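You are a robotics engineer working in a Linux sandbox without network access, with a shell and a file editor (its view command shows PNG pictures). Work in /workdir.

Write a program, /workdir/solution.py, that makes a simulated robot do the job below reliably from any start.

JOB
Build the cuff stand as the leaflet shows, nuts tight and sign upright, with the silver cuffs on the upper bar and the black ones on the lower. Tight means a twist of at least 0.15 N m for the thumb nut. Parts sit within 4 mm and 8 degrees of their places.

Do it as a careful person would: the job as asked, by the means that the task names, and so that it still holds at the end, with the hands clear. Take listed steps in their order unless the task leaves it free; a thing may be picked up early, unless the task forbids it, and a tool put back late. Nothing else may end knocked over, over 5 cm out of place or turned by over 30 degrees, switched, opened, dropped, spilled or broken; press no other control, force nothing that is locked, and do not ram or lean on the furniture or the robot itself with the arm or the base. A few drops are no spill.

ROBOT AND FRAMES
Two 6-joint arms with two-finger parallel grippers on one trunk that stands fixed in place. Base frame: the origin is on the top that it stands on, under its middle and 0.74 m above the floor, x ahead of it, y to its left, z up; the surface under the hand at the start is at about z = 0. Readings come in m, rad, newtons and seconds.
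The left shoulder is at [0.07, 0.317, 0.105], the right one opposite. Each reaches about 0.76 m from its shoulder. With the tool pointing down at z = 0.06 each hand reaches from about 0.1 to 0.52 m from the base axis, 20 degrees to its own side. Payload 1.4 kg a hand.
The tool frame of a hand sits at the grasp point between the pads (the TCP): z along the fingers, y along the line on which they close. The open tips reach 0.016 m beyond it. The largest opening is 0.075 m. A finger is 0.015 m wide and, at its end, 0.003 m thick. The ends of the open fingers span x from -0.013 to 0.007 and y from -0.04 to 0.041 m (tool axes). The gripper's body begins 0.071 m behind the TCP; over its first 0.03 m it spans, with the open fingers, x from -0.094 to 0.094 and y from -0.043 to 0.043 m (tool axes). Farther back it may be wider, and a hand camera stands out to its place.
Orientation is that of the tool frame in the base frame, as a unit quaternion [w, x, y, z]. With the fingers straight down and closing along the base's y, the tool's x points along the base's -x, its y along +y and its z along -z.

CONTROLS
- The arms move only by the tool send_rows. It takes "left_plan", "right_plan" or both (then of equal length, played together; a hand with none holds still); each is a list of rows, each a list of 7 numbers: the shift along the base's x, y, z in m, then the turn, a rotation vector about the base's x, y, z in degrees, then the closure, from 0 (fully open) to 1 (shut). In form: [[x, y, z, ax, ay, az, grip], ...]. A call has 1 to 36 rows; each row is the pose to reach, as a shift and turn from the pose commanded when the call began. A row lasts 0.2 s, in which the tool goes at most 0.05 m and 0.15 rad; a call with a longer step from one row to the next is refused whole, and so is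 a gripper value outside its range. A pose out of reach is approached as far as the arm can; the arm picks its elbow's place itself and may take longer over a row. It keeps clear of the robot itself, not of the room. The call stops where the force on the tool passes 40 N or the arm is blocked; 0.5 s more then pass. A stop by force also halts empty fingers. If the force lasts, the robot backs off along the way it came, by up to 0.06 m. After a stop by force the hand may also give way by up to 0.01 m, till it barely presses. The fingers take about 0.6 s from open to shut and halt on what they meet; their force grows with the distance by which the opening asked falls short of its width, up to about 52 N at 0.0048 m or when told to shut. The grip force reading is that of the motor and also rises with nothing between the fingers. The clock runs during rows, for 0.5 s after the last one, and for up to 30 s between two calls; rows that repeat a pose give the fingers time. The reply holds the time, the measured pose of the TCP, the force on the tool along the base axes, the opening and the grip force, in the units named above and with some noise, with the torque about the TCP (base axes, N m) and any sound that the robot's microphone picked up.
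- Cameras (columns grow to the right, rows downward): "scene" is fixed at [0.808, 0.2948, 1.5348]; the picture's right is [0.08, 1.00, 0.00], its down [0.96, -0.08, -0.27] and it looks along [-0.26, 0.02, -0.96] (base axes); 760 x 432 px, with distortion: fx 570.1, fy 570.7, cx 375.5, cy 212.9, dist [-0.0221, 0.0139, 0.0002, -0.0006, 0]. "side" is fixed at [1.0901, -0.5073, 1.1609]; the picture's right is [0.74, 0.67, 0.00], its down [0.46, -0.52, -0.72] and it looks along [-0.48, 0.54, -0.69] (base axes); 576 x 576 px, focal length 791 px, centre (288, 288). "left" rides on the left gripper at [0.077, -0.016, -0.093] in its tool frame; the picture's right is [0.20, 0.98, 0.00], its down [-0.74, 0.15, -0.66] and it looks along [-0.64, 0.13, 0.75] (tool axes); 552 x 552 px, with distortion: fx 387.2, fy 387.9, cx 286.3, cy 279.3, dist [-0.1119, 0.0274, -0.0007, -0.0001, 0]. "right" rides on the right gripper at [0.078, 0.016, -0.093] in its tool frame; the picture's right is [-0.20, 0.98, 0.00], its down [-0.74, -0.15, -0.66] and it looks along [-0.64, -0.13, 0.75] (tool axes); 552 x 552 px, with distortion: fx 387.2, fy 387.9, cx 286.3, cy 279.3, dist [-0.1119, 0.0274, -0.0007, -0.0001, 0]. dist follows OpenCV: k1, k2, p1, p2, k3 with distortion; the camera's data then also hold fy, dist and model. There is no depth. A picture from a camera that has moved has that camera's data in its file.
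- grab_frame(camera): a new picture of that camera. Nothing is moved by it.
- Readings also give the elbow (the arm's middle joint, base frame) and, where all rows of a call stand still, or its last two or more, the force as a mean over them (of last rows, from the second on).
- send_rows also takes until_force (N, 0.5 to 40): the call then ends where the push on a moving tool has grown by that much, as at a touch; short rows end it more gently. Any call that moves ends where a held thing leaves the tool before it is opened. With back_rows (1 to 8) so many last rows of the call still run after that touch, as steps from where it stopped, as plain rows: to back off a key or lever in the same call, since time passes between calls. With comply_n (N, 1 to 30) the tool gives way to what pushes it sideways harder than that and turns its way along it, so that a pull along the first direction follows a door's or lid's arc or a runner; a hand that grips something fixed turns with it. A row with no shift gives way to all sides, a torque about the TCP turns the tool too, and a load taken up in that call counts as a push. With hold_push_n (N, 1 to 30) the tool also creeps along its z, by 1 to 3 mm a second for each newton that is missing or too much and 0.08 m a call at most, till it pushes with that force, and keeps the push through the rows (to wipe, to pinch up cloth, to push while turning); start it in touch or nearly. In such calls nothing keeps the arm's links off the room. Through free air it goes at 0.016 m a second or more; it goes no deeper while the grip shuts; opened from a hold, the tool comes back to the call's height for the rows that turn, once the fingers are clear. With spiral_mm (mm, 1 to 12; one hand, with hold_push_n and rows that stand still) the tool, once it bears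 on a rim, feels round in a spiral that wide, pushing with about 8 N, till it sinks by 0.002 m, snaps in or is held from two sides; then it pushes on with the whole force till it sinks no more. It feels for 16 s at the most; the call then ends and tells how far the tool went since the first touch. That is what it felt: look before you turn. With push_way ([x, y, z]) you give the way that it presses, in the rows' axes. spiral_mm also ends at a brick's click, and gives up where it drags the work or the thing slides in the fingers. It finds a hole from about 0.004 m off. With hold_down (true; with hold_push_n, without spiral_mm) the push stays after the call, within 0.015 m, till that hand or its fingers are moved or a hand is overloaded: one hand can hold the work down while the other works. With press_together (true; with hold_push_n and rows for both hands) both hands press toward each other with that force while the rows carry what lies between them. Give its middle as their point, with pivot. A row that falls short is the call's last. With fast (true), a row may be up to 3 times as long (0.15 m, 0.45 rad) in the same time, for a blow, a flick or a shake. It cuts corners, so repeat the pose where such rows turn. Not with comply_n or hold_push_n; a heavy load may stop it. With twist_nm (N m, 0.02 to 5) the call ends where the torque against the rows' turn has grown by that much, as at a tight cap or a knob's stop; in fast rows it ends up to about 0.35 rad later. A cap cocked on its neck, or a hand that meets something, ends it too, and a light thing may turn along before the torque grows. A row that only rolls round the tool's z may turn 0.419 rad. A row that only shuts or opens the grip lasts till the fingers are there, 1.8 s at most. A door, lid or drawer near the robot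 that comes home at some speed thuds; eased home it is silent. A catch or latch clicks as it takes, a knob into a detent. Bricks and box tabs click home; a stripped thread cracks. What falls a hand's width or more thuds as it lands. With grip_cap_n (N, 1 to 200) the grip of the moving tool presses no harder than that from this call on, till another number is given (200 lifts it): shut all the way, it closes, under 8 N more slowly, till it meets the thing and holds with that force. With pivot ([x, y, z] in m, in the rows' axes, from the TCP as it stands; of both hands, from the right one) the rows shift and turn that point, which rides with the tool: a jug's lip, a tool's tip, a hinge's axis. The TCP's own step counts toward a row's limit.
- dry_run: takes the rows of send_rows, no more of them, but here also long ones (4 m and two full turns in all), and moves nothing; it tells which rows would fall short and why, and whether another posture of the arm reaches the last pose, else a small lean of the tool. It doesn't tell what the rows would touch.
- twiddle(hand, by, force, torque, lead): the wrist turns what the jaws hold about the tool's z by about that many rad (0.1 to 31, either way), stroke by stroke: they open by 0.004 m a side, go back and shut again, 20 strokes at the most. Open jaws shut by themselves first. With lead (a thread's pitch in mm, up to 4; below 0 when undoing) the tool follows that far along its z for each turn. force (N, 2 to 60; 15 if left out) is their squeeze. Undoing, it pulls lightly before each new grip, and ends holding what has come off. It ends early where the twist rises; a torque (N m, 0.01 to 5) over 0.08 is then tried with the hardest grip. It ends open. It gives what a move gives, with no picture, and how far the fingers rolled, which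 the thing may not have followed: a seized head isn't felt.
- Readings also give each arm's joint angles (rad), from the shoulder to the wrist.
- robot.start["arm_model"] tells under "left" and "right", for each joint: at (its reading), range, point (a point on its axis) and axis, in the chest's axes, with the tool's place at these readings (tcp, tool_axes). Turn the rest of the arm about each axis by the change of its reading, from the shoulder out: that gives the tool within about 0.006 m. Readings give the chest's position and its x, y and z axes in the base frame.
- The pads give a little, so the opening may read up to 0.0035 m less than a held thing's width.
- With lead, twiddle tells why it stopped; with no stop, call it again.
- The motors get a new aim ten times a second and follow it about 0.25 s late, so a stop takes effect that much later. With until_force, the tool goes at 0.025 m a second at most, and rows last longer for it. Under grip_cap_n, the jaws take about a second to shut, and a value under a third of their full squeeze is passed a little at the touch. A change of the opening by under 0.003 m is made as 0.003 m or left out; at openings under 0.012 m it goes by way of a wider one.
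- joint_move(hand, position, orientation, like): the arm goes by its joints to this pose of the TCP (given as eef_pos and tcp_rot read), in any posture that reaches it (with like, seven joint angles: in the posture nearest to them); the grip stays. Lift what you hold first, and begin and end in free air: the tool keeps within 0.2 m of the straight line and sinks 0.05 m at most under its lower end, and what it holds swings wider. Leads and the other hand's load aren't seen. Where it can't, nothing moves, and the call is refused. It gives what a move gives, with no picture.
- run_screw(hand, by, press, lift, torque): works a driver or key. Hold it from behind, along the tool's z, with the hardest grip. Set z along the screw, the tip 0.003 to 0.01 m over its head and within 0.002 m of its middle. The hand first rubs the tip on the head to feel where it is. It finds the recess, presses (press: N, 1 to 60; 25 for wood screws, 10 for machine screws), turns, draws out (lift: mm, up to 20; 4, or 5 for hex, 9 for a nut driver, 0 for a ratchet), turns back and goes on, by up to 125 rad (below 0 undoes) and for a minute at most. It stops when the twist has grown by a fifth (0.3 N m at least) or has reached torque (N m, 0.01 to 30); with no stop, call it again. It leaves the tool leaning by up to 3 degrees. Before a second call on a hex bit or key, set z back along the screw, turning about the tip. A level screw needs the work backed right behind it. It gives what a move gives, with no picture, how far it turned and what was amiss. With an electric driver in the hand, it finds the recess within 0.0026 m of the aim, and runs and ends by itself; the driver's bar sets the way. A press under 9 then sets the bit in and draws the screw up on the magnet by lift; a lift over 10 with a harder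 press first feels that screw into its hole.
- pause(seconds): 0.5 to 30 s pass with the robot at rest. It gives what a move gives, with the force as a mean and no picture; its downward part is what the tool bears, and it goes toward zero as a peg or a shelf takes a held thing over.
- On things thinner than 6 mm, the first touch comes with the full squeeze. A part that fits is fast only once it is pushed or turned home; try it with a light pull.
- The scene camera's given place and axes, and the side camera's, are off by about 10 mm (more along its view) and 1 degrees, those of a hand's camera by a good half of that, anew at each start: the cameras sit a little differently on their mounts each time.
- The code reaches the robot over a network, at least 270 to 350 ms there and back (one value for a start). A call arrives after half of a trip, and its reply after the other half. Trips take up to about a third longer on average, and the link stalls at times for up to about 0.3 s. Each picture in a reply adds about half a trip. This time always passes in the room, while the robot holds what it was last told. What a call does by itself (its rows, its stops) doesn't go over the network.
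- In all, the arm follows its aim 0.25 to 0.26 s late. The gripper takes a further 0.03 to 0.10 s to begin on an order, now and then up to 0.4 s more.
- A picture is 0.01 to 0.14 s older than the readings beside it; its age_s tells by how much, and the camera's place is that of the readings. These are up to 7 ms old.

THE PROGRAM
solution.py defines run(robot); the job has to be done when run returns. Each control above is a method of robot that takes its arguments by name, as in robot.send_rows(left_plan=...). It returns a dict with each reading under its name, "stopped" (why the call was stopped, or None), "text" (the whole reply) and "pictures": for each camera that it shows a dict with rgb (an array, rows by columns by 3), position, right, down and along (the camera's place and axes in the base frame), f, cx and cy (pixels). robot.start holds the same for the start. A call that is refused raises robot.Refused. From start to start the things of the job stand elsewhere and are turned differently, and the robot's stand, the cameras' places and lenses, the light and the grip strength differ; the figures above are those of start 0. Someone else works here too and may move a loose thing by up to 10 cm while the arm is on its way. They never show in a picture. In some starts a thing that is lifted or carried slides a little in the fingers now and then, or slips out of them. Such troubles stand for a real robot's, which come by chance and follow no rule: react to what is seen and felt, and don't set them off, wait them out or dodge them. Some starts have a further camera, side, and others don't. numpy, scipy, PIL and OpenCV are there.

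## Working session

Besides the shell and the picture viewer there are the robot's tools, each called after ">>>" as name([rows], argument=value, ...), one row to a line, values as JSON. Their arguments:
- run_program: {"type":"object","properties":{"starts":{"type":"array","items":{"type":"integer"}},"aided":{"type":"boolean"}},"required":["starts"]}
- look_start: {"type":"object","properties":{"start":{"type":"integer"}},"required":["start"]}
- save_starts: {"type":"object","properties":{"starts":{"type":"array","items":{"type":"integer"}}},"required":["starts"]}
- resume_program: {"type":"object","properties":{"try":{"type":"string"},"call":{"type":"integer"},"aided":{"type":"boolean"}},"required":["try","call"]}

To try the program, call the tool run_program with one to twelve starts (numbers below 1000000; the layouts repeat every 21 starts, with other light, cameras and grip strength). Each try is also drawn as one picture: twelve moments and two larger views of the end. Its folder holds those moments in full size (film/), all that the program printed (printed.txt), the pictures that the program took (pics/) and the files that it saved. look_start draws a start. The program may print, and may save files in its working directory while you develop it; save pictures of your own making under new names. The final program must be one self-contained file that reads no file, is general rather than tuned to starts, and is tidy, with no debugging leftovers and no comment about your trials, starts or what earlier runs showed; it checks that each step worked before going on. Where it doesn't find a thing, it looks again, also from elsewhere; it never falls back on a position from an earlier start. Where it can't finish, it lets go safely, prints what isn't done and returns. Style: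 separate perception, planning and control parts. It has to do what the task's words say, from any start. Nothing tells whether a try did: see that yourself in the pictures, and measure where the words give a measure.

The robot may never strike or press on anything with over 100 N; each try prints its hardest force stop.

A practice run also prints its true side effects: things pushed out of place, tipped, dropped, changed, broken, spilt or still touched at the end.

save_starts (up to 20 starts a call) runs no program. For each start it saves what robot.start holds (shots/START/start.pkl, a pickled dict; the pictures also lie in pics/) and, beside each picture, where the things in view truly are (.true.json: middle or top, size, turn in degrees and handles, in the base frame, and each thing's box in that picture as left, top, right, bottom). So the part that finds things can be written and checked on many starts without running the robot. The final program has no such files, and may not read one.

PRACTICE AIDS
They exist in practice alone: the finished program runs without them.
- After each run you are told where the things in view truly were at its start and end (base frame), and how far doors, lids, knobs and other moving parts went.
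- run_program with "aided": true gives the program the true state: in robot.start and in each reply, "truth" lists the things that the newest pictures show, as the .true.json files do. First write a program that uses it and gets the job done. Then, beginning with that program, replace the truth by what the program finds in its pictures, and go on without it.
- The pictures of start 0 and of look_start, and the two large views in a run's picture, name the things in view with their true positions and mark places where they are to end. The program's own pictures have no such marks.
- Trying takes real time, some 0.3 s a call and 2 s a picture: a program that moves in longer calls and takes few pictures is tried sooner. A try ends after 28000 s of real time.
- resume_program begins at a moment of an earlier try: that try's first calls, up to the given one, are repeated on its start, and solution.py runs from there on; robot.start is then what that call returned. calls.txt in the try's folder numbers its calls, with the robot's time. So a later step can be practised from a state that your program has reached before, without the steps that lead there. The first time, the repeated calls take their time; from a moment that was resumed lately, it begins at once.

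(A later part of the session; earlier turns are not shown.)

```bash
cd /workdir; cat src/a_geometry.py src/b_arm.py src/d_parts.py
```

```text
import itertools
from collections import namedtuple

import cv2
import numpy as np
from scipy.sparse.csgraph import dijkstra
from scipy.spatial import ConvexHull
from scipy.spatial.transform import Rotation

MM = 0.001
DEG = np.pi / 180
X, Y, Z = np.eye(3)


class Trouble(Exception):
    """A step did not work, or there is no way to do it."""


# ----------------------------------------------------------------------------------------------
# Geometry: poses are 4 x 4 matrices, small motions are (shift, rotation vector) in a pose's axes
# ----------------------------------------------------------------------------------------------

def unit(v):
    v = np.asarray(v, float)
    return v / np.maximum(np.linalg.norm(v, axis=-1, keepdims=True), 1e-12)


def wrap(angle, period=2 * np.pi):
    return (angle + period / 2) % period - period / 2


def pose(at=(0, 0, 0), axes=None):
    T = np.eye(4)
    T[:3, 3] = at
    if axes is not None:
        T[:3, :3] = axes
    return T


def shift(x=0.0, y=0.0, z=0.0):
    return pose((x, y, z))


def turn(axis, angle):
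    return pose(axes=cv2.Rodrigues(np.asarray(axis, float) * angle)[0])


def inverse(T):
    return pose(-T[:3, :3].T @ T[:3, 3], T[:3, :3].T)


def carry(T, points):
    """Points from a pose's axes to those that it is given in; T may be a stack of poses."""
    if T.ndim == 2:
        return np.asarray(points) @ T[:3, :3].T + T[:3, 3]
    return points @ np.swapaxes(T[..., :3, :3], -1, -2) + T[..., None, :3, 3]


def rotation_vector(R):
    v = np.array([R[2, 1] - R[1, 2], R[0, 2] - R[2, 0], R[1, 0] - R[0, 1]]) / 2
    sine, cosine = np.linalg.norm(v), (np.trace(R) - 1) / 2
    if cosine < -0.9:
        return Rotation.from_matrix(R).as_rotvec()
    return v * (np.arctan2(sine, cosine) / sine if sine > 1e-9 else 1.0)


def nudged(T, motion):
    return T @ pose(motion[:3], cv2.Rodrigues(np.array(motion[3:6], float))[0])


def motion_between(A, B):
    """The small motion m for which nudged(A, m) is B."""
    D = inverse(A) @ B
    return np.r_[D[:3, 3], rotation_vector(D[:3, :3])]


def blend(A, B, share):
    return nudged(A, share * motion_between(A, B))


def apart(A, B):
    """Distance and angle between two poses."""
    m = motion_between(A, B)
    return np.linalg.norm(m[:3]), np.linalg.norm(m[3:])


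def heading(v):
    return np.arctan2(v[1], v[0])


def lean(T):
    """Angle between a pose's z and the vertical."""
    return np.arccos(np.clip(T[2, 2], -1, 1))


def spread(shifts, turns):
    """Covariance of a small motion from its standard deviations in mm and degrees."""
    return np.diag(np.r_[np.broadcast_to(shifts, 3) * MM, np.broadcast_to(turns, 3) * DEG] ** 2)


class Solid:
    """A convex piece, with its face planes and its edges."""

    def __init__(self, corners, round_about=None):
        self.corners, self.round_about = np.asarray(corners, float), round_about
        hull = ConvexHull(self.corners)
        _, first = np.unique(np.round(hull.equations * [1, 1, 1, 10], 4) + 0.0, axis=0, return_index=True)
        self.planes = hull.equations[first]
        self.centre = (self.corners.min(0) + self.corners.max(0)) / 2
        self.half = np.ptp(self.corners, axis=0) / 2
        self.radius = np.linalg.norm(self.corners - self.centre, axis=1).max()
        self.edges = []
        for i, (facet, neighbours) in enumerate(zip(hull.simplices, hull.neighbors)):
            for k, j in enumerate(neighbours):
                a, b = hull.equations[i, :3], hull.equations[j, :3]
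                if i < j and a @ b < 0.9999:
                    self.edges.append((*self.corners[np.delete(facet, k)], a, b))

    def distance(self, points):
        """Distance from the box or cylinder around the piece; negative inside."""
        off = np.abs(points - self.centre)
        if self.round_about is None:
            beyond = off - self.half
        else:
            i, j, k = np.roll([0, 1, 2], -self.round_about)
            beyond = np.stack([off[..., i] - self.half[i], np.hypot(off[..., j], off[..., k]) - self.half[j]], -1)
        return np.linalg.norm(np.maximum(beyond, 0), axis=-1) + np.minimum(beyond.max(-1), 0)

    def blocks(self, points, eye, margin):
        """Whether the sight lines from the points to the eye pass through the piece."""
        start = points @ self.planes[:, :3].T + self.planes[:, 3] - margin
        slope = self.planes[:, :3] @ eye + self.planes[:, 3] - margin - start
        cross = -start / np.where(np.abs(slope) < 1e-12, 1e-12, slope)
        enter = np.where(slope < 0, cross, 0).max(1)
        leave = np.where(slope >= 0, cross, 1).min(1)
        return enter < leave


def box(xs, ys, zs, rounding=0.0):
    """A box from its ranges in mm; a single number is a width about zero."""
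    ranges = [(-r / 2, r / 2) if np.isscalar(r) else r for r in (xs, ys, zs)]
    corners = np.array(list(itertools.product(*ranges)), float)
    if rounding:
        signs = np.array(list(itertools.product((-1, 1), repeat=3)))
        insets = [order for inset in ((0, 0.732, 0.732), (0.268, 0.268, 0.732)) for order in itertools.permutations(inset)]
        corners = np.vstack([corners - rounding * signs * inset for inset in sorted(set(insets))])
    return Solid(corners * MM)


def prism(sides, levels, axis=2):
    """A regular prism or cone from (place along the axis, width across flats) pairs in mm."""
    angles = (np.arange(sides) + 0.5) * 2 * np.pi / sides
    grow = 0.5 / np.cos(np.pi / sides) if sides == 4 else 0.5
    corners = [(grow * w * np.cos(a), grow * w * np.sin(a), h) for h, w in levels for a in angles]
    return Solid(np.roll(np.array(corners), axis - 2, axis=1) * MM, axis if sides > 4 else None)


def outline(corners, normal, closed=True):
    """Edges drawn on a face, such as the rim of a hole, from corners in mm."""
    corners, normal = np.array(corners, float) * MM, np.array(normal, float)
    pairs = zip(corners, np.roll(corners, -1, 0)) if closed else zip(corners, corners[1:])
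    return [(a, b, normal, normal) for a, b in pairs]


def rectangle(x, y, width, depth, z, up=1):
    corners = [(x + i * width / 2, y + j * depth / 2, z) for i, j in ((-1, -1), (1, -1), (1, 1), (-1, 1))]
    return outline(corners, up * Z)


def circle(diameter, z, up=1):
    angles = np.arange(16) * np.pi / 8
    return outline([(diameter / 2 * np.cos(a), diameter / 2 * np.sin(a), z) for a in angles], up * Z)


class Shape:
    """Convex pieces, with points along their edges (to match pictures) and on their faces."""

    def __init__(self, solids, marks=(), spacing=2.0, edges=None, bare=False, swell=0.15):
        self.solids, self.bare, self.swell = list(solids), bare, swell * MM
        edges = [e for s in self.solids for e in s.edges] if edges is None else edges
        rows = []
        for a, b, left, right in [*edges, *marks]:
            length = np.linalg.norm(b - a)
            count = max(1, round(length / (spacing * MM)))
            for share in (np.arange(count) + 0.5) / count:
                rows.append(np.r_[a + share * (b - a), (b - a) / length, left, right])
        self.points, self.tangents, self.left, self.right = np.split(np.array(rows), 4, axis=1)
        bend = (self.left * self.right).sum(1)
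        self.sharp = (bend < 0.85) | (bend > 0.99999)
        self.corners = np.vstack([s.corners for s in self.solids])
        self.radius = np.linalg.norm(self.corners, axis=1).max()

    def distance(self, points):
        return np.min([s.distance(points) for s in self.solids], axis=0)

    def blocks(self, points, eye, margin):
        hidden = np.zeros(len(points), bool)
        rays = unit(points - eye)
        for solid in self.solids:
            near = np.linalg.norm(np.cross(rays, solid.centre - eye), axis=1) < solid.radius + 2 * abs(margin)
            if near.any():
                hidden[near] |= solid.blocks(points[near], eye, margin)
        return hidden

    def seen_from(self, eye):
        """Indices of the edge points that show from there."""
        rays = unit(eye - self.points)
        left, right = (rays * self.left).sum(1), (rays * self.right).sum(1)
        shown = np.flatnonzero(np.where(self.sharp, np.maximum(left, right) > 0.03, left * right < 0))
        if self.bare:
            return shown
        starts = self.points[shown] + rays[shown] * 0.6 * MM
        return shown[~self.blocks(starts, eye, -0.05 * MM)]
from a_geometry import *  # dev


# ----------------------------------------------------------------------------------------------
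# The left arm: kinematics, its errors, and the room that it takes up
# ----------------------------------------------------------------------------------------------

CAMERA_MOUNT = pose((0.0776, -0.0162, -0.0935), Rotation.from_matrix(
    [[0.2037, -0.7385, -0.6427], [0.9790, 0.1536, 0.1337], [0.0, -0.6565, 0.7543]]).as_matrix())
FULL_OPENING = 0.075
FINGER_TIP = 0.015


class Arm:
    """Closed-form kinematics, measured off the robot's arm model. Works on stacks of postures."""

    def __init__(self, model, chest):
        self.joints = [i for i, axis in enumerate(model['axis']) if np.linalg.norm(axis) > 0.5]
        self.limits = np.array(model['range'])[self.joints]
        square = np.array([0, 0, 1, 0, 1, 0]) * np.pi / 2
        T, points = pose(), []
        for i, angle in zip(self.joints, square):
            point = np.add(model['point'][i], chest)
            points.append(carry(T, point))
            T = T @ pose(point) @ turn(unit(model['axis'][i]), angle - model['at'][i]) @ pose(-point)
        tcp = carry(T, np.add(model['tcp'], chest))
        self.foot = points[0] * [1, 1, 0]
        self.shoulder = (points[1] - self.foot)[[0, 2]]
        self.upper = points[2][2] - points[1][2]
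        self.fore = (points[3] - points[2])[[0, 2]]
        self.wrist = points[4][0] - points[3][0]
        self.tool = np.array([points[5][2] - tcp[2], 0, tcp[0] - points[4][0]])

    def chain(self, q):
        """Tool poses, and the shoulder, elbow, forearm ends, wrist centre and the wrist's axes."""
        q = np.asarray(q, float)
        q1, q2, q3, q4, q5, q6 = np.moveaxis(q[..., None], -2, 0)
        out, side = np.cos(q1) * X - np.sin(q1) * Y, np.sin(q1) * X + np.cos(q1) * Y

        def pitched(angle):
            return np.cos(angle) * out - np.sin(angle) * Z, np.sin(angle) * out + np.cos(angle) * Z

        shoulder = self.foot + self.shoulder[0] * out + self.shoulder[1] * Z
        elbow = shoulder + self.upper * pitched(q2)[1]
        ahead, up = pitched(q2 + q3 - np.pi / 2)
        knuckle = elbow + self.fore[1] * up
        bend = knuckle + self.fore[0] * ahead
        ahead, up = pitched(q2 + q3 + q4 - np.pi / 2)
        centre = bend + self.wrist * ahead
        z, across = np.sin(q5) * ahead - np.cos(q5) * side, np.cos(q5) * ahead + np.sin(q5) * side
        x, y = -np.cos(q6) * up - np.sin(q6) * across, np.cos(q6) * across - np.sin(q6) * up
        T = np.zeros(q.shape[:-1] + (4, 4))
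        T[..., :3, :] = np.stack([x, y, z, centre + self.tool[0] * x + self.tool[2] * z], axis=-1)
        T[..., 3, 3] = 1
        return T, (shoulder, elbow, knuckle, bend, centre, side, up)

    def forward(self, q):
        return self.chain(q)[0]

    def backward(self, T):
        """Postures for tool poses, not held to the joints' limits; NaN where out of reach."""
        x, _, z, at = np.moveaxis(np.asarray(T)[..., :3, :], -1, 0)
        centre = at - self.tool[0] * x - self.tool[2] * z - self.foot
        q1 = -np.arctan2(centre[..., 1], centre[..., 0])
        cos, sin = np.cos(q1)[..., None], np.sin(q1)[..., None]
        out, side = cos * X - sin * Y, sin * X + cos * Y
        q5 = np.arccos(np.clip(-(z * side).sum(-1), -1, 1))
        pitch = np.arctan2(-z[..., 2], (z * out).sum(-1))
        up = np.sin(pitch)[..., None] * out + np.cos(pitch)[..., None] * Z
        q6 = np.arctan2((x * np.cross(z, up)).sum(-1), -(x * up).sum(-1))
        far = (centre * out).sum(-1) - self.shoulder[0] - self.wrist * np.cos(pitch)
        high = centre[..., 2] - self.shoulder[1] + self.wrist * np.sin(pitch)
        fore = np.linalg.norm(self.fore)
        cosine = (far ** 2 + high ** 2 - self.upper ** 2 - fore ** 2) / (2 * self.upper * fore)
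        fold = np.where(np.abs(cosine) < 1, np.arccos(np.clip(cosine, -1, 1)), np.nan)
        q2 = np.arctan2(far, high) - np.arctan2(fore * np.sin(fold), self.upper + fore * np.cos(fold))
        q3 = fold + np.arctan2(self.fore[1], self.fore[0])
        return np.stack([q1, q2, q3, pitch - q2 - q3 + np.pi / 2, q5, q6], axis=-1)

    def weight_torques(self, q, load):
        """Rough torque of gravity on each joint (N m), with a load (kg) at the fingers."""
        T, (shoulder, elbow, knuckle, bend, centre, side, up) = self.chain(q)
        z, tcp = T[..., :3, 2], T[..., :3, 3]
        masses = [(1, (shoulder + elbow) / 2, 1.4), (2, (knuckle + bend) / 2, 1.0), (3, (bend + centre) / 2, 0.45),
                  (5, centre + 0.045 * z + 0.002 * T[..., :3, 0], 0.95), (5, tcp, load)]
        joints = [(shoulder, 0 * side), (shoulder, side), (elbow, side), (bend, side), (centre, up), (centre, -z)]
        return np.stack([sum(9.81 * mass * (axis * np.cross(Z, at - point)).sum(-1)
                             for link, at, mass in masses if link >= j)
                         for j, (point, axis) in enumerate(joints)], axis=-1)

    def room(self, q):
        """Least distance of any joint from the end of its useful range (rad); negative if beyond."""
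        low = np.maximum(self.limits[:, 0], [-1.9, -0.85, 0.42, -1.5, 0.25, -3])
        high = np.minimum(self.limits[:, 1], [1.3, 2.0, 2.75, 2.0, 2.89, 3])
        return np.nan_to_num(np.minimum(q - low, high - q).min(-1), nan=-1.0)

    def link_balls(self, q):
        """Centres and radii of balls that cover the upper arm, the forearm and the wrist."""
        _, (shoulder, elbow, knuckle, bend, centre, side, up) = self.chain(q)
        balls = [(shoulder + s * (elbow - shoulder), 0.04) for s in np.linspace(0, 1, 7)]
        balls += [(knuckle + s * (bend - knuckle), 0.038) for s in np.linspace(0, 1, 7)]
        balls += [(bend + k * 0.025 * side, 0.04) for k in (-1, 1)]
        balls += [(centre + 0.06 * up, 0.042), ((centre + bend) / 2 + 0.045 * up, 0.04)]
        return np.stack([b[0] for b in balls], axis=-2), np.array([b[1] for b in balls])


FINGER_SECTIONS = [(15.4, -6, 2.8), (0, -16.7, 5.0), (-13, -28.5, 7.6), (-34, -48, 16), (-47, -68, 21),
                   (-55, -94, 24), (-71, -94, 24)]
FINGER_FRONT = 7.3
FINGER_OUTLINE = [(7.54, 19.77, -42.93), (7.15, 7.57, -12.83), (7.0, 2.78, 15.02), (6.45, -0.06, 14.21),
                  (-4.03, -0.02, 14.27), (-16.54, -0.06, 0.16), (-47.84, 2.08, -34.42)]


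def hand_shape(opening):
    """The hand as its own camera sees it; only the fingers' outline is matched to pictures."""
    solids, edges = [box((-85, 14), 130, (-95, -61))], []
    for sign in (-1, 1):
        def place(x, y, z):
            return np.array([x, sign * (opening / 2 / MM + y), z]) * MM

        for sections in (FINGER_SECTIONS[:3], FINGER_SECTIONS[2:5], FINGER_SECTIONS[4:]):
            solids.append(Solid([place(x, y, z) for z, back, thick in sections
                                 for x in (FINGER_FRONT, back) for y in (max(-0.06 * z, 0), thick)]))
        corners = np.array([place(*c) for c in FINGER_OUTLINE])
        for a, b in list(zip(corners, corners[1:]))[:6 if opening > (0.055 if sign < 0 else 0.03) else 2]:
            toward = unit(CAMERA_MOUNT[:3, 3] - a)
            edges.append((a + 0.1 * (b - a), b + 0.1 * (a - b), toward, toward))
    return Shape(solids), Shape(solids, edges=edges, spacing=1.5, bare=True, swell=0.001)


def finger_balls():
    """Balls (x, y, z, radius in the tool's axes) that cover the shut fingers."""
    balls = []
    levels, backs, thicks = np.array(FINGER_SECTIONS[::-1], float).T
    for z in (14, 10, 6, 1, -5, -12, -20, -29, -39, -50, -61):
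        back, radius = np.interp(z, levels, backs), np.interp(z, levels, thicks) / 2
        for x in np.linspace(FINGER_FRONT - radius, back + radius, int((FINGER_FRONT - back) / (radius + 4)) + 2):
            balls += [(x, sign * radius, z, radius) for sign in (-1, 1)]
    return np.array(balls) * MM


def palm_balls():
    """The same for the gripper's body, the wrist and the camera on its stalk."""
    balls = [(x, y, -81, 13) for x in np.linspace(-82, 2, 5) for y in np.linspace(-36, 36, 5)]
    balls += [(-44, 0, z, 33) for z in range(-110, -200, -20)] + [(-78, 0, -103, 22)]
    balls += [(82 - 100 * s, -17 + 13 * s, -105 - 20 * s, 8) for s in np.linspace(0.2, 1, 7)] + [(82, -17, -103, 20)]
    return np.array(balls) * MM


FINGER_BALLS, PALM_BALLS = finger_balls(), palm_balls()


def opened_fingers(openings):
    """The finger balls' centres for each opening."""
    return FINGER_BALLS[:, :3] + np.sign(FINGER_BALLS[:, 1:2]) * Y * np.asarray(openings)[..., None, None] / 2
from b_arm import *  # dev


# ----------------------------------------------------------------------------------------------
# The parts: their shapes (mm), how they may be held, and where the leaflet puts them
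# ----------------------------------------------------------------------------------------------

BOARD_TOP = 0.009
BASE_HEIGHT = 0.026
SLOT_Y, SLOT_DEPTH, SHORT_Y, TALL_Y, HOLE = -63.2, 10, -22.2, 51.95, 14.95
SHORT_BODY, TALL_BODY, TENON, SPIGOT, STUD = 60, 145, 19, 46, 10
BAR_LENGTH, BAR_WIDTH, NUT_HEIGHT, THREAD, PITCH = 228, 46, 12.2, 6.5, 1
CUFF_LENGTH, CUFF_WIDTH, CUFF_BORE, CUFF_GAP, CUFF_PLACE = 45, 65, 59, 25 * DEG, 56


def turns(axes, angles):
    """A stack of poses, turned about the axes by the angles."""
    T = np.tile(np.eye(4), (len(angles), 1, 1))
    T[:, :3, :3] = Rotation.from_rotvec(np.asarray(axes) * np.asarray(angles)[:, None]).as_matrix()
    return T


def shifts(x=0.0, y=0.0, z=0.0):
    """A stack of poses, shifted by so many mm."""
    offsets = np.stack(np.broadcast_arrays(x, y, z), axis=-1) * MM
    T = np.tile(np.eye(4), offsets.shape[:-1] + (1, 1))
    T[..., :3, 3] = offsets
    return T


def pinch(random, count, tilt, depths):
    """Tool poses that pinch the origin along y from above, tilted about y by up to so many degrees."""
    depth = random.uniform(*depths, count)
    return (turns(Z, np.pi * random.integers(2, size=count)) @ turns(Y, random.uniform(-tilt, tilt, count) * DEG)
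            @ turn(Y, np.pi) @ shifts(x=4.5 - 0.42 * depth, z=-depth))


class Kind:
    """A sort of part. Its z is up once it is fitted; twins are the turns that leave it the same."""
    weight = 0.0
    squeeze = 30
    blur = spread(0.15, 0.1)
    twins = [pose()]
    rests = []

    def grasps(self, random, count):
        """Tool poses in the part's axes, the width held, and how much each is to be avoided."""
        raise NotImplementedError


class Board(Kind):
    shape = Shape([box(840, 340, (-9, 0))], spacing=8)


class Holder(Kind):
    shape = Shape([box(60, 40, (0, 14))])


class Base(Kind):
    shape = Shape([box(200, 156, (-26, 0))], rectangle(0, SHORT_Y, HOLE, HOLE, 0) + rectangle(0, TALL_Y, HOLE, HOLE, 0)
                  + rectangle(0, SLOT_Y, 82, 4.2, 0), 3)
    balls = np.array([(x, y, -24, 2) for x in np.linspace(-98, 98, 13) for y in np.linspace(-76, 76, 10)]) * MM
    weight, squeeze = 0.75, 200
    blur = spread(0.1, 0.03)
    rests = [shift(z=BASE_HEIGHT)]
    hole_grasps = [shift(y=(SHORT_Y + TALL_Y) / 2 * MM) @ turn(Z, side) @ turn(Y, 142 * DEG) @ shift(x=-0.006, z=-0.015)
                   for side in (0, np.pi)]


class Sign(Kind):
    shape = Shape([box(80, 3, 45.3, 0.9)])
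    balls = np.array([(x, 0, z, 2) for x in np.linspace(-38, 38, 9) for z in (-20.5, -10, 0, 10, 20.5)]) * MM
    twins = [pose(), turn(Z, np.pi)]
    weight = 0.015

    def grasps(self, random, count):
        x, z = random.uniform(-25, 25, count), random.uniform(3, 14, count)
        G = shifts(x=x, z=z) @ pinch(random, count, 60, (4, 9))
        return G, np.full(count, 3 * MM), (x / 25) ** 2 + 1 + G[:, 2, 2]


class Post(Kind):
    twins = [turn(Z, k * np.pi / 2) for k in range(4)]
    squeeze = 200

    def __init__(self, body):
        self.body, top = body, body + SPIGOT
        self.shape = Shape([prism(4, [(-TENON, 11.5), (2.85 - TENON, 14.1), (0, 14.1)]), box(20, 20, (0, body), 1.05),
                            prism(4, [(body, 10.05), (top - 5, 10.05), (top, 5.5)]),
                            prism(16, [(top, 5.4), (top + STUD - 0.8, 5.4), (top + STUD, 4)])], spacing=1.2)
        self.balls = np.array([(0, 0, z, 10 if 10 <= z <= body - 10 else 7)
                               for z in range(7 - TENON, top + STUD, 8)]) * MM
        self.weight = 0.03 + 0.0003 * body
        self.rests = [shift(z=0.01) @ turn(Y, np.pi / 2) @ shift(z=-body / 2 * MM)]

    def grasps(self, random, count):
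        z = random.uniform(12, self.body - 7, count)
        G = (shifts(z=z) @ turns(Z, np.pi / 2 * random.integers(4, size=count)) @ turn(Y, np.pi / 2)
             @ pinch(random, count, 50, (6, 11)))
        return G, np.full(count, 20 * MM), ((z - 45) / 30) ** 2


class Bar(Kind):
    shape = Shape([box(34, BAR_WIDTH, BAR_WIDTH, 1.3), prism(48, [(-114, 33), (-106.2, 45), (106.2, 45), (114, 33)], 0)],
                  rectangle(0, 0, 11.3, 11.3, 23) + rectangle(0, 0, 11.3, 11.3, -23, -1))
    balls = np.array([(x, 0, 0, 23) for x in np.linspace(-95, 95, 15)]) * MM
    twins = [pose(), turn(Z, np.pi), turn(X, np.pi), turn(Y, np.pi)]
    weight, squeeze = 0.15, 50
    rests = [shift(z=0.023)]

    def grasps(self, random, count):
        on_block = random.random(count) < 0.4
        x = np.where(on_block, random.uniform(-5, 5, count), random.choice([-1, 1], count) * random.uniform(29, 40, count))
        roll = np.where(on_block, np.pi / 2 * random.integers(4, size=count), random.uniform(-np.pi, np.pi, count))
        G = (shifts(x=x) @ turns(X, roll) @ shifts(z=on_block * random.uniform(0, 12, count))
             @ pinch(random, count, 42, (2, 10)))
        return G, np.full(count, BAR_WIDTH * MM), (x / 30) ** 2


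class Nut(Kind):
    shape = Shape([prism(24, [(-6.1, 23.7), (6.1, 23.7)])], circle(6.55, 6.1) + circle(6.55, -6.1, -1), 1.5)
    balls = np.array([(6 * np.cos(a), 6 * np.sin(a), 0, 6) for a in np.arange(6) * np.pi / 3]) * MM
    twins = [turn(Z, k * np.pi / 12) @ flip for flip in (pose(), turn(X, np.pi)) for k in range(24)]
    weight = 0.04
    rests = [shift(z=0.006)]

    def grasps(self, random, count):
        G = (turns(X, np.pi * random.integers(2, size=count)) @ turns(Z, random.uniform(0, np.pi, count))
             @ shifts(z=random.uniform(1, 3, count)) @ pinch(random, count, 42, (8, 12)))
        return G, np.full(count, 24 * MM), 0 * G[:, 0, 0]


class Cuff(Kind):
    twins = [pose(), turn(Z, np.pi)]
    weight, squeeze = 0.06, 25

    def __init__(self):
        angles = np.linspace(CUFF_GAP - np.pi, np.pi - CUFF_GAP, 19)
        ring = np.c_[0 * angles, np.sin(angles), np.cos(angles)]
        self.shape = Shape([prism(24, [(-CUFF_LENGTH / 2, CUFF_WIDTH), (CUFF_LENGTH / 2, CUFF_WIDTH)], 0)])
        self.balls = np.array([(*(x * X + (CUFF_WIDTH + CUFF_BORE) / 4 * way), 1.5)
                               for x in (-21, 0, 21) for way in ring]) * MM
        self.rests = [shift(z=CUFF_WIDTH / 2 * np.cos(CUFF_GAP) * MM)]

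    def grasps(self, random, count):
        by_rims = random.random(count) < 0.5
        x = random.uniform(-8, 8, count)
        across = shifts(x=x) @ turns(X, random.uniform(-40, 40, count) * DEG) @ pinch(random, count, 80, (3, 9))
        rims = (turns(X, random.uniform(-100, 100, count) * DEG) @ shifts(z=(CUFF_WIDTH + CUFF_BORE) / 4)
                @ turn(Z, np.pi / 2) @ pinch(random, count, 25, (8, 10)))
        return (np.where(by_rims[:, None, None], rims, across), np.where(by_rims, CUFF_LENGTH, CUFF_WIDTH) * MM,
                np.where(by_rims, 1.0, (x / 12) ** 2))


BOARD, HOLDER, BASE, SIGN, BAR, NUT = Board(), Holder(), Base(), Sign(), Bar(), Nut()
SHORT_POST, TALL_POST, SILVER_CUFF, BLACK_CUFF = Post(SHORT_BODY), Post(TALL_BODY), Cuff(), Cuff()

Step = namedtuple('Step', 'name kind seat way')


def from_above(travel, y=0.0, z=0.0):
    """A way down onto a place: well over it, just before the parts meet, half on, home."""
    return shifts(y=y, z=z + np.array([travel + 14, travel + 3, travel / 2, 0]))


def onto_stud(body):
    """A nut's way down to the start of the thread, and a first turn on it."""
    way = from_above(STUD - THREAD, z=body + BAR_WIDTH + THREAD + NUT_HEIGHT / 2)
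    return np.concatenate([way, way[-1] @ turns(Z, np.array([-20, -40, -60]) * DEG)])


def from_end(side):
    """A cuff's way along a bar: off its end, just before it, half on, at its place, hanging."""
    clear = (BAR_LENGTH + CUFF_LENGTH) / 2
    return shifts(x=side * np.array([clear + 20, clear + 6, clear - 40, CUFF_PLACE, CUFF_PLACE]),
                  z=np.array([0, 0, 0, 0, (BAR_WIDTH - CUFF_BORE) / 2]))


LEAFLET = [
    Step('sign', SIGN, 'base', from_above(SLOT_DEPTH, SLOT_Y, 22.5 - SLOT_DEPTH)),
    Step('short post', SHORT_POST, 'base', from_above(TENON, SHORT_Y)),
    Step('tall post', TALL_POST, 'base', from_above(TENON, TALL_Y)),
    Step('lower bar', BAR, 'short post', from_above(SPIGOT + STUD, z=SHORT_BODY + BAR_WIDTH / 2)),
    Step('upper bar', BAR, 'tall post', from_above(SPIGOT + STUD, z=TALL_BODY + BAR_WIDTH / 2)),
    Step('lower nut', NUT, 'short post', onto_stud(SHORT_BODY)),
    Step('upper nut', NUT, 'tall post', onto_stud(TALL_BODY)),
    Step('first silver cuff', SILVER_CUFF, 'upper bar', from_end(1)),
    Step('second silver cuff', SILVER_CUFF, 'upper bar', from_end(-1)),
    Step('first black cuff', BLACK_CUFF, 'lower bar', from_end(1)),
    Step('second black cuff', BLACK_CUFF, 'lower bar', from_end(-1)),
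]
```

```bash
cd /workdir; cat src/c_vision.py src/e_belief.py src/e2_eyes.py
```

```text
from d_parts import *  # dev


# ----------------------------------------------------------------------------------------------
# Perception: pictures, and matching a shape's edges to them
# ----------------------------------------------------------------------------------------------

def sample(image, pixels):
    """The image's values at fractional pixels."""
    flat = np.float32(pixels).reshape(-1, 2)
    count = len(flat)
    grid = np.resize(flat, (count // 1000 + 1, 1000, 2))
    values = cv2.remap(image, grid, None, cv2.INTER_LINEAR, borderMode=cv2.BORDER_REPLICATE)
    return values.reshape(-1, *image.shape[2:])[:count].reshape(*np.shape(pixels)[:-1], *image.shape[2:])


class Picture:
    DIRECTIONS, GAMMA = 12, 2.2

    def __init__(self, data):
        self.rgb = np.float32(data['rgb'])
        self.size = np.array(self.rgb.shape[1::-1])
        self.focal = np.array([data['f'], data.get('fy', data['f'])])
        self.centre = np.array([data['cx'], data['cy']])
        self.lens = np.array(data.get('dist', np.zeros(5)), float)
        axes = np.array([data['right'], data['down'], data['along']]).T
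        self.given_pose = pose(data['position'], Rotation.from_matrix(axes).as_matrix())
        smooth = cv2.GaussianBlur(self.rgb, (0, 0), 0.8)
        red, green, blue = np.moveaxis(smooth, 2, 0)
        total = red + green + blue + 60
        self.tones = np.dstack([np.sqrt(total / 100), 3 * (red - green) / total,
                                1.5 * (red + green - 2 * blue) / total])
        self.slopes = [cv2.Scharr(self.tones, -1, 1 - k, k, scale=1 / 32) for k in (0, 1)]
        self.light = cv2.GaussianBlur((self.rgb / 255) ** self.GAMMA, (0, 0), 0.6)
        self.edge_maps = {}

    def project(self, points):
        """Pixels of points that are given in the camera's axes."""
        flat = points[..., :2] / np.maximum(points[..., 2:], 1e-3)
        x, y = flat[..., :1], flat[..., 1:]
        k1, k2, p1, p2, k3 = self.lens
        r2 = np.minimum(x * x + y * y, 1.6)
        skew = np.clip(2 * (p1 * y + p2 * x), -0.01, 0.01)
        bent = flat * (1 + r2 * (k1 + r2 * (k2 + r2 * k3)) + skew) + r2 * np.array([p2, p1])
        return bent * self.focal + self.centre

    def rays(self, pixels):
        matrix = np.array([[self.focal[0], 0, self.centre[0]], [0, self.focal[1], self.centre[1]], [0, 0, 1]])
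        flat = cv2.undistortPoints(np.reshape(pixels, (-1, 1, 2)).astype(float), matrix, self.lens)[:, 0]
        return np.c_[flat, np.ones(len(flat))]

    def contains(self, pixels, border=4):
        return ((pixels > border) & (pixels < self.size - 1 - border)).all(-1)

    def edge_map(self, reach):
        """For each edge direction, how near (within about reach pixels) a clear edge is: 0 to 1."""
        if reach not in self.edge_maps:
            if reach == 1:
                maps = self._thin_edges()
            else:
                maps = self.edge_map(reach // 2)
                kernel = cv2.getStructuringElement(cv2.MORPH_ELLIPSE, (reach // 2 * 2 + 1,) * 2)
                maps = [cv2.blur(cv2.dilate(m, kernel), kernel.shape) for m in maps]
            self.edge_maps[reach] = np.array(maps)
        return self.edge_maps[reach]

    def _thin_edges(self):
        gx, gy = self.slopes
        along, across = (gx * gx - gy * gy).sum(2), 2 * (gx * gy).sum(2)
        strength = np.sqrt(np.hypot(along, across))
        angle = np.arctan2(across, along) / 2
        grid, step = np.float32(np.mgrid[:self.size[1], :self.size[0]][::-1]), (np.cos(angle), np.sin(angle))
        beside = [cv2.remap(strength, *(grid + k * np.array(step)), cv2.INTER_LINEAR) for k in (-1, 1)]
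        floor = np.median(strength)
        clear = np.maximum(strength - 1.5 * floor, 0)
        clear = clear / (clear + 0.015) * (strength >= np.maximum(*beside))
        maps = [clear * np.maximum(np.cos(2 * (angle - k * np.pi / self.DIRECTIONS)), 0) ** 4
                for k in range(self.DIRECTIONS)]
        return [np.minimum(2 * cv2.GaussianBlur(np.float32(m), (0, 0), 0.9), 1) for m in maps]

    def edges_across(self, pixels, normals, reach):
        """Offset along each normal to the likeliest edge, and that edge's clearness from 0 to 1."""
        steps = np.arange(-reach - 1, reach + 1.01, 0.5)
        tangents = normals[:, ::-1] * [1, -1]
        line = pixels[:, None] + steps[:, None] * normals[:, None]
        gx, gy = (np.mean([sample(g, line + k * tangents[:, None]) for k in (-1.2, 0, 1.2)], axis=0)
                  for g in self.slopes)
        across = np.linalg.norm(gx * normals[:, :1, None] + gy * normals[:, 1:, None], axis=2)
        along = np.linalg.norm(gx * tangents[:, :1, None] + gy * tangents[:, 1:, None], axis=2)
        before, middle, after = across[:, :-2], across[:, 1:-1], across[:, 2:]
        clear = np.maximum(middle - 1.5 * along[:, 1:-1] - 0.003, 0) * ((middle >= before) & (middle > after))
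        clear = clear / (clear + 0.015)
        best = (clear * np.exp(-0.5 * (steps[1:-1] / (0.7 * reach)) ** 2)).argmax(1)
        return self._settle(pixels, normals, tangents, steps[best + 1]), clear[np.arange(len(best)), best]

    def _settle(self, pixels, normals, tangents, offsets):
        """Moves each offset to where the light changes fastest; blur does not shift that place."""
        steps = np.arange(-2.5, 2.6, 0.5)
        line = pixels[:, None] + (offsets[:, None] + steps)[..., None] * normals[:, None]
        light = np.mean([sample(self.light, line + k * tangents[:, None]) for k in (-1.2, 0, 1.2)], axis=0)
        change = np.linalg.norm(light[:, 2:] - light[:, :-2], axis=2)
        change = np.maximum(change - 0.6 * change[:, 2:-2].max(1, keepdims=True), 0) + 1e-9
        return offsets + change @ steps[1:-1] / change.sum(1)


class Sight:
    """The edge points of a shape that show in a picture when the shape is at T (camera's axes)."""

    def __init__(self, picture, shape, T, screens):
        self.picture = picture
        shown = shape.seen_from(inverse(T)[:3, 3])
        points = carry(T, shape.points[shown])
        keep = (points[:, 2] > 0.02) & picture.contains(picture.project(points))
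        for screen, S, margin in screens:
            back = inverse(S)
            keep[keep] = ~screen.blocks(carry(back, points[keep]), back[:3, 3], margin)
        shown = shown[keep]
        self.points, self.tangents = shape.points[shown], shape.tangents[shown]
        self.outward = (shape.left[shown] + shape.right[shown]) / 2
        self.move(T)

    def move(self, T):
        """Pixels, edge normals and the pixels' change with a small motion of the shape."""
        project = self.picture.project
        points = carry(T, self.points)
        self.pixels = project(points)
        gain = np.stack([(project(points + 1e-5 * axis) - self.pixels) / 1e-5 for axis in T[:3, :3].T], axis=2)
        along = np.einsum('nij,nj->ni', gain, self.tangents)
        self.normals = unit(along[:, ::-1] * [1, -1])
        self.weights = np.linalg.norm(along, axis=1) * points[:, 2] / self.picture.focal[0]
        self.gains = np.concatenate([gain, np.cross(self.points[:, None], gain)], axis=2)

    def doubt(self, covariance):
        """How many pixels the edges may be off."""
        return np.sqrt(np.einsum('nij,jk,nik->n', self.gains, covariance, self.gains).mean())


class Match:
    """A shape's pose in the camera's axes, what the picture tells about it, and how well it fits."""

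    def __init__(self, T, information=None, share=0.0, count=0):
        self.T, self.share, self.count = T, share, count
        self.information = np.zeros((6, 6)) if information is None else information


def search_edges(picture, shape, T, covariance, screens, random):
    """Coarse search: the few poses within the covariance whose edges lie best on the picture's."""
    sight = Sight(picture, shape, T, screens)
    if len(sight.points) < 8 or sight.doubt(covariance) < 1.5:
        return [T]
    pick = random.permutation(len(sight.points))[:160]
    points, normals, weights = sight.points[pick], sight.normals[pick], sight.weights[pick]
    layer = np.round(np.arctan2(normals[:, 1], normals[:, 0]) / np.pi * picture.DIRECTIONS).astype(int)
    layer %= picture.DIRECTIONS
    weights = weights / np.sqrt(np.bincount(layer // 2)[layer // 2])
    root = np.linalg.cholesky(covariance + 1e-14 * np.eye(6))
    doubt = sight.doubt(covariance)

    def scores(draws, reach):
        motions = draws @ root.T
        turned = np.einsum('kij,nj->kni', Rotation.from_rotvec(motions[:, 3:]).as_matrix(), points)
        pixels = picture.project(carry(T, turned + motions[:, None, :3]))
        u, v = np.moveaxis(np.clip(np.round(pixels), 0, picture.size - 1).astype(int), 2, 0)
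        hits = np.where(picture.contains(pixels, 0), picture.edge_map(reach)[layer, v, u], 0.2)
        return hits @ weights / weights.sum() - 0.004 * (draws ** 2).sum(1)

    reaches = [r for r in (16, 8, 4, 2, 1) if r <= max(doubt / 1.5, 2)]
    draws = 1.3 * random.standard_normal((1500, 6))
    flat = sight.gains[pick].reshape(-1, 6) @ root
    for reach in reaches:
        stride = np.linalg.cholesky(np.linalg.inv(np.eye(6) * 3 + flat.T @ flat / len(pick) / (0.5 * reach) ** 2))
        for _ in range(3):
            best = distinct(draws[np.argsort(-scores(draws, reach))], flat[::8], 0.6 * reach, 20)
            draws = np.vstack([best, np.repeat(best, 25, 0) + random.standard_normal((25 * len(best), 6)) @ stride.T])
    best = distinct(draws[np.argsort(-scores(draws, 1))], flat[::8], 2.0, 3)
    return [nudged(T, root @ draw) for draw in best]


def distinct(draws, gains, gap, count):
    """The first draws that differ from one another by gap pixels."""
    places = draws[:400] @ gains.T
    free, chosen = np.ones(len(places), bool), []
    while free.any() and len(chosen) < count:
        chosen.append(free.argmax())
        free &= ((places - places[chosen[-1]]) ** 2).mean(1) > gap ** 2
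    return draws[chosen]


def refine_edges(picture, shape, T, expected, covariance, screens):
    """Fine fit of the edges, starting at T and held lightly to the expected pose.

    A seventh unknown lets the shape swell, so that its apparent size does not count for too much."""
    prior = np.diag(np.r_[np.zeros(6), shape.swell ** -2])
    prior[:6, :6] = np.linalg.inv(covariance + 1e-14 * np.eye(6))
    for step, reach in enumerate((4, 3, 3, 2, 2, 2)):
        if step % 2 == 0:
            sight = Sight(picture, shape, T, screens)
            if len(sight.points) < 8:
                return Match(expected)
        offsets, clear = picture.edges_across(sight.pixels, sight.normals, reach)
        gains = np.einsum('ni,nij->nj', sight.normals, sight.gains)
        gains = np.c_[gains, (gains[:, :3] * sight.outward).sum(1)]
        worth = sight.weights * min(1.0, 25 / sight.weights.sum()) / 0.6 ** 2
        motion, pull = np.zeros(7), prior @ np.r_[motion_between(T, expected), 0]
        for _ in range(4):
            weights = worth * clear / (1 + ((offsets - gains @ motion) / (0.3 * reach)) ** 2) ** 2
            information = (gains.T * weights) @ gains
            motion = np.linalg.solve(information + prior, gains.T @ (weights * offsets) + pull)
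        T = nudged(T, motion)
        sight.move(T)
    hits = np.minimum(clear / 0.4, 1) * np.exp(-0.5 * (offsets - gains @ motion) ** 2)
    shared = information[:6, 6]
    information = information[:6, :6] - np.outer(shared, shared) / (information + prior)[6, 6]
    return Match(T, information, hits @ sight.weights / sight.weights.sum(), len(hits))


def match_edges(picture, shape, expected, covariance, screens=()):
    random = np.random.default_rng(0)
    prior = np.linalg.inv(covariance + 1e-14 * np.eye(6))

    def merit(match):
        off = motion_between(expected, match.T)
        return match.share - 0.004 * off @ prior @ off

    starts = search_edges(picture, shape, expected, covariance, screens, random)
    return max((refine_edges(picture, shape, T, expected, covariance, screens) for T in starts), key=merit)
from c_vision import *  # dev


# ----------------------------------------------------------------------------------------------
# Perception: one Kalman filter over the arm's errors, the cameras' places and the things' poses
# ----------------------------------------------------------------------------------------------

def adjoint(T):
    """Carries a small motion from a pose's own axes to those that the pose is given in."""
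    A = np.kron(np.eye(2), T[:3, :3])
    A[:3, 3:] = np.cross(T[:3, 3], T[:3, :3].T).T
    return A


def level_spread(T, shifts_mm, turns_deg):
    """Like spread, but given along the world's axes for a thing at T."""
    A = np.kron(np.eye(2), T[:3, :3].T)
    return A @ spread(shifts_mm, turns_deg) @ A.T


class Frame:
    """A pose, with its small motion for a change in each of the filter's unknowns."""

    def __init__(self, T, gain):
        self.T, self.gain = T, gain

    def __matmul__(self, other):
        T, gain = (other.T, other.gain) if isinstance(other, Frame) else (other, 0)
        return Frame(self.T @ T, adjoint(inverse(T)) @ self.gain + gain)

    def inverse(self):
        return Frame(inverse(self.T), -adjoint(self.T) @ self.gain)


class Body:
    """Something with a pose of its own, which is given in its parent's axes or the world's."""

    def __init__(self, name, kind, slot):
        self.name, self.kind, self.slot = name, kind, slot
        self.T = self.parent = None


class Belief:
    OFFSET_DOUBT = np.array([1.5, 1.5, 1.5, 2.5, 2.5, 2.5]) * DEG
    FLEX = np.array([0, 0.05, 0.05, 0.4, 0.4, 0.4]) * DEG
    PLAY = np.array([0, 0, 0, 0.1, 0.1, 0.1]) * DEG
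    WOBBLE = np.array([0.08, 0.05, 0.06, 0.12, 0.12, 0.12]) * DEG

    def __init__(self, arm, posture):
        self.arm, self.posture, self.opening, self.load = arm, posture, FULL_OPENING, 0.0
        self.errors = np.array([np.zeros(6), self.FLEX, self.PLAY, np.zeros(6)])
        self.P = np.diag(np.r_[self.OFFSET_DOUBT, 0.7 * self.FLEX, 0.8 * self.PLAY, self.WOBBLE] ** 2)
        self.bodies = []
        self.hand = Body('hand', None, None)
        self.foot, self.camera = self.add('foot'), self.add('camera')
        self.place(self.foot, pose(arm.foot), spread((8, 5, 3), (0.5, 0.8, 0.3)))
        self.place(self.camera, CAMERA_MOUNT, spread((3, 4, 5.5), 0.4), self.hand)

    def add(self, name, kind=None):
        body = Body(name, kind, slice(len(self.P), len(self.P) + 6))
        self.P = np.pad(self.P, (0, 6))
        self.bodies.append(body)
        return body

    def __getitem__(self, name):
        return next(body for body in self.bodies if body.name == name)

    def things(self):
        return [body for body in self.bodies if body.kind and body.T is not None]

    def place(self, body, T, covariance, parent=None):
        """Forgets all about the body and starts from this pose."""
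        body.T, body.parent = T, parent
        self.P[body.slot], self.P[:, body.slot] = 0, 0
        self.loosen(body, covariance)

    def loosen(self, body, covariance):
        self.P[body.slot, body.slot] += covariance

    def attach(self, body, parent):
        """From now on the body moves with that parent, or with nothing."""
        frame = self.frame(body) if parent is None else self.between(parent, body)
        change = np.eye(len(self.P))
        change[body.slot] = frame.gain
        self.P = change @ self.P @ change.T
        body.T, body.parent = frame.T, parent

    def arrive(self, posture):
        """A new reading of the joints; the more a joint has turned, the less its wobble is known."""
        turned = np.abs(posture - self.posture)
        kept = np.r_[np.ones(18), np.exp(-turned / 0.05 - turned.max() / 0.3), np.ones(len(self.P) - 24)]
        self.P *= np.outer(kept, kept)
        self.P[18:24, 18:24] += np.diag(self.WOBBLE ** 2 * (1 - kept[18:24] ** 2))
        self.errors[3] *= kept[18:24]
        self.posture = posture

    def _error_terms(self, postures):
        torques = self.arm.weight_torques(postures, self.load)
        return np.stack([np.ones_like(torques), torques, np.tanh(torques / 0.05), np.ones_like(torques)], axis=-2)

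    def true_postures(self, readings):
        return readings + (self._error_terms(readings) * self.errors).sum(-2)

    def readings_for(self, postures):
        guess = 2 * postures - self.true_postures(postures)
        return guess + postures - self.true_postures(guess)

    @property
    def stand(self):
        """Carries the arm's own axes to the world's."""
        return self.foot.T @ pose(-self.arm.foot)

    def frame(self, body):
        gain = np.zeros((6, len(self.P)))
        if body is self.hand:
            tools = self.arm.forward(self.true_postures(self.posture) + 1e-5 * np.eye(7, 6, -1))
            joints = np.array([motion_between(tools[0], T) / 1e-5 for T in tools[1:]]).T
            gain[:, :24] = np.hstack([joints * terms for terms in self._error_terms(self.posture)])
            return self.frame(self.foot) @ pose(-self.arm.foot) @ Frame(tools[0], gain)
        gain[:, body.slot] = np.eye(6)
        own = Frame(body.T, gain)
        return own if body.parent is None else self.frame(body.parent) @ own

    def between(self, origin, body):
        return self.frame(origin).inverse() @ self.frame(body)

    def where(self, body):
        if body is self.hand:
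            return self.stand @ self.arm.forward(self.true_postures(self.posture))
        return body.T if body.parent is None else self.where(body.parent) @ body.T

    def doubt(self, frame):
        return frame.gain @ self.P @ frame.gain.T

    def spot_doubt(self, body, origin=None):
        """How far the body's origin may be off, in the world or from another body."""
        frame = self.frame(body) if origin is None else self.between(origin, body)
        return np.sqrt(np.trace(self.doubt(frame)[:3, :3]))

    def observe(self, frame, T, information):
        """Takes in that the frame is at T, as surely as the information matrix says."""
        weight = information @ np.linalg.inv(np.eye(6) + self.doubt(frame) @ information)
        blend_in = self.P @ frame.gain.T @ weight
        change = blend_in @ motion_between(frame.T, T)
        self.P = self.P - blend_in @ frame.gain @ self.P
        self.P = (self.P + self.P.T) / 2
        self.errors += change[:24].reshape(4, 6)
        for body in self.bodies:
            if body.T is not None:
                body.T = nudged(body.T, change[body.slot])
from e_belief import *  # dev


# ----------------------------------------------------------------------------------------------
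# Perception: what the hand camera tells about things whose places are roughly known
# ----------------------------------------------------------------------------------------------

class Eyes:
    def __init__(self, robot, belief):
        self.robot, self.belief = robot, belief
        self.picture = None

    def snap(self):
        belief = self.belief
        self.picture = Picture(self.robot.grab_frame(camera='left')['pictures']['left'])
        belief.arrive(belief.arm.backward(self.picture.given_pose @ inverse(CAMERA_MOUNT)))
        self.hand, self.fingers = hand_shape(belief.opening)

    def screens(self, body):
        """What may hide the body, in the camera's axes."""
        belief = self.belief
        eye = inverse(belief.where(belief.camera))
        others = [(other.kind.shape, eye @ belief.where(other), 0.7 * MM) for other in belief.things()
                  if other is not body and other.kind is not BOARD]
        return [(self.hand, inverse(belief.camera.T), 0.8 * MM), *others]

    def share_in_view(self, body):
        """How much of the body's edges should show in the picture."""
        T, shape = self.belief.between(self.belief.camera, body).T, body.kind.shape
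        if not self.picture.contains(self.picture.project(carry(T, shape.points))).any():
            return 0.0
        shown = len(Sight(self.picture, shape, T, self.screens(body)).points)
        return shown / max(len(shape.seen_from(inverse(T)[:3, 3])), 1)

    def see_fingers(self):
        frame = self.belief.between(self.belief.camera, self.belief.hand)
        match = match_edges(self.picture, self.fingers, frame.T, self.belief.doubt(frame) + spread(0.3, 0.1))
        note('fingers', match, frame)  # dev
        if match.share > 0.6:
            self.belief.observe(frame, match.T, floored(match.information, spread(0.1, 0.03)))

    def see(self, body, slack=None):
        """Whether the body shows about where it is believed to be; if so, the belief is sharpened.

        Slack is the covariance of a move that it may have made since it was last seen."""
        belief, kind, screens = self.belief, body.kind, self.screens(body)
        frame = belief.between(belief.camera, body)
        doubt = 2 * belief.doubt(frame) + spread(0.5, 0.2)
        match, moved = match_edges(self.picture, kind.shape, frame.T, doubt, screens), 0
        if slack is not None:
            other = match_edges(self.picture, kind.shape, frame.T, doubt + slack, screens)
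            off = motion_between(frame.T, other.T)
            surprise = off @ floored(other.information, doubt) @ off
            if surprise > 12 and (other.share > match.share + 0.04 or not plausible(frame.T, match.T, doubt)):
                note('(tight)', match, frame)  # dev
                match, moved = other, slack
        seen = match.share > 0.55 and match.count > 15 and plausible(frame.T, match.T, doubt + moved)
        note(body.name, match, frame, seen, belief)  # dev
        if seen:
            belief.loosen(body, moved)
            belief.observe(frame, match.T, floored(match.information, kind.blur))
        return seen


def plausible(expected, T, covariance):
    off = motion_between(expected, T)
    return off @ np.linalg.solve(covariance, off) < 20


def floored(information, covariance):
    """The information that is left when a further error is reckoned with."""
    return information @ np.linalg.inv(np.eye(6) + covariance @ information)


def note(name, match, frame, seen=None, belief=None):  # dev
    K = np.repeat([1000, 57.3], 3)  # dev
    print('      see', name, seen, 'share %.2f n %d' % (match.share, match.count), 'off', np.round(motion_between(frame.T, match.T) * K, 1), '' if belief is None else 'sd %s' % np.round(np.sqrt(np.diag(belief.doubt(frame))) * K, 1))  # dev
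```

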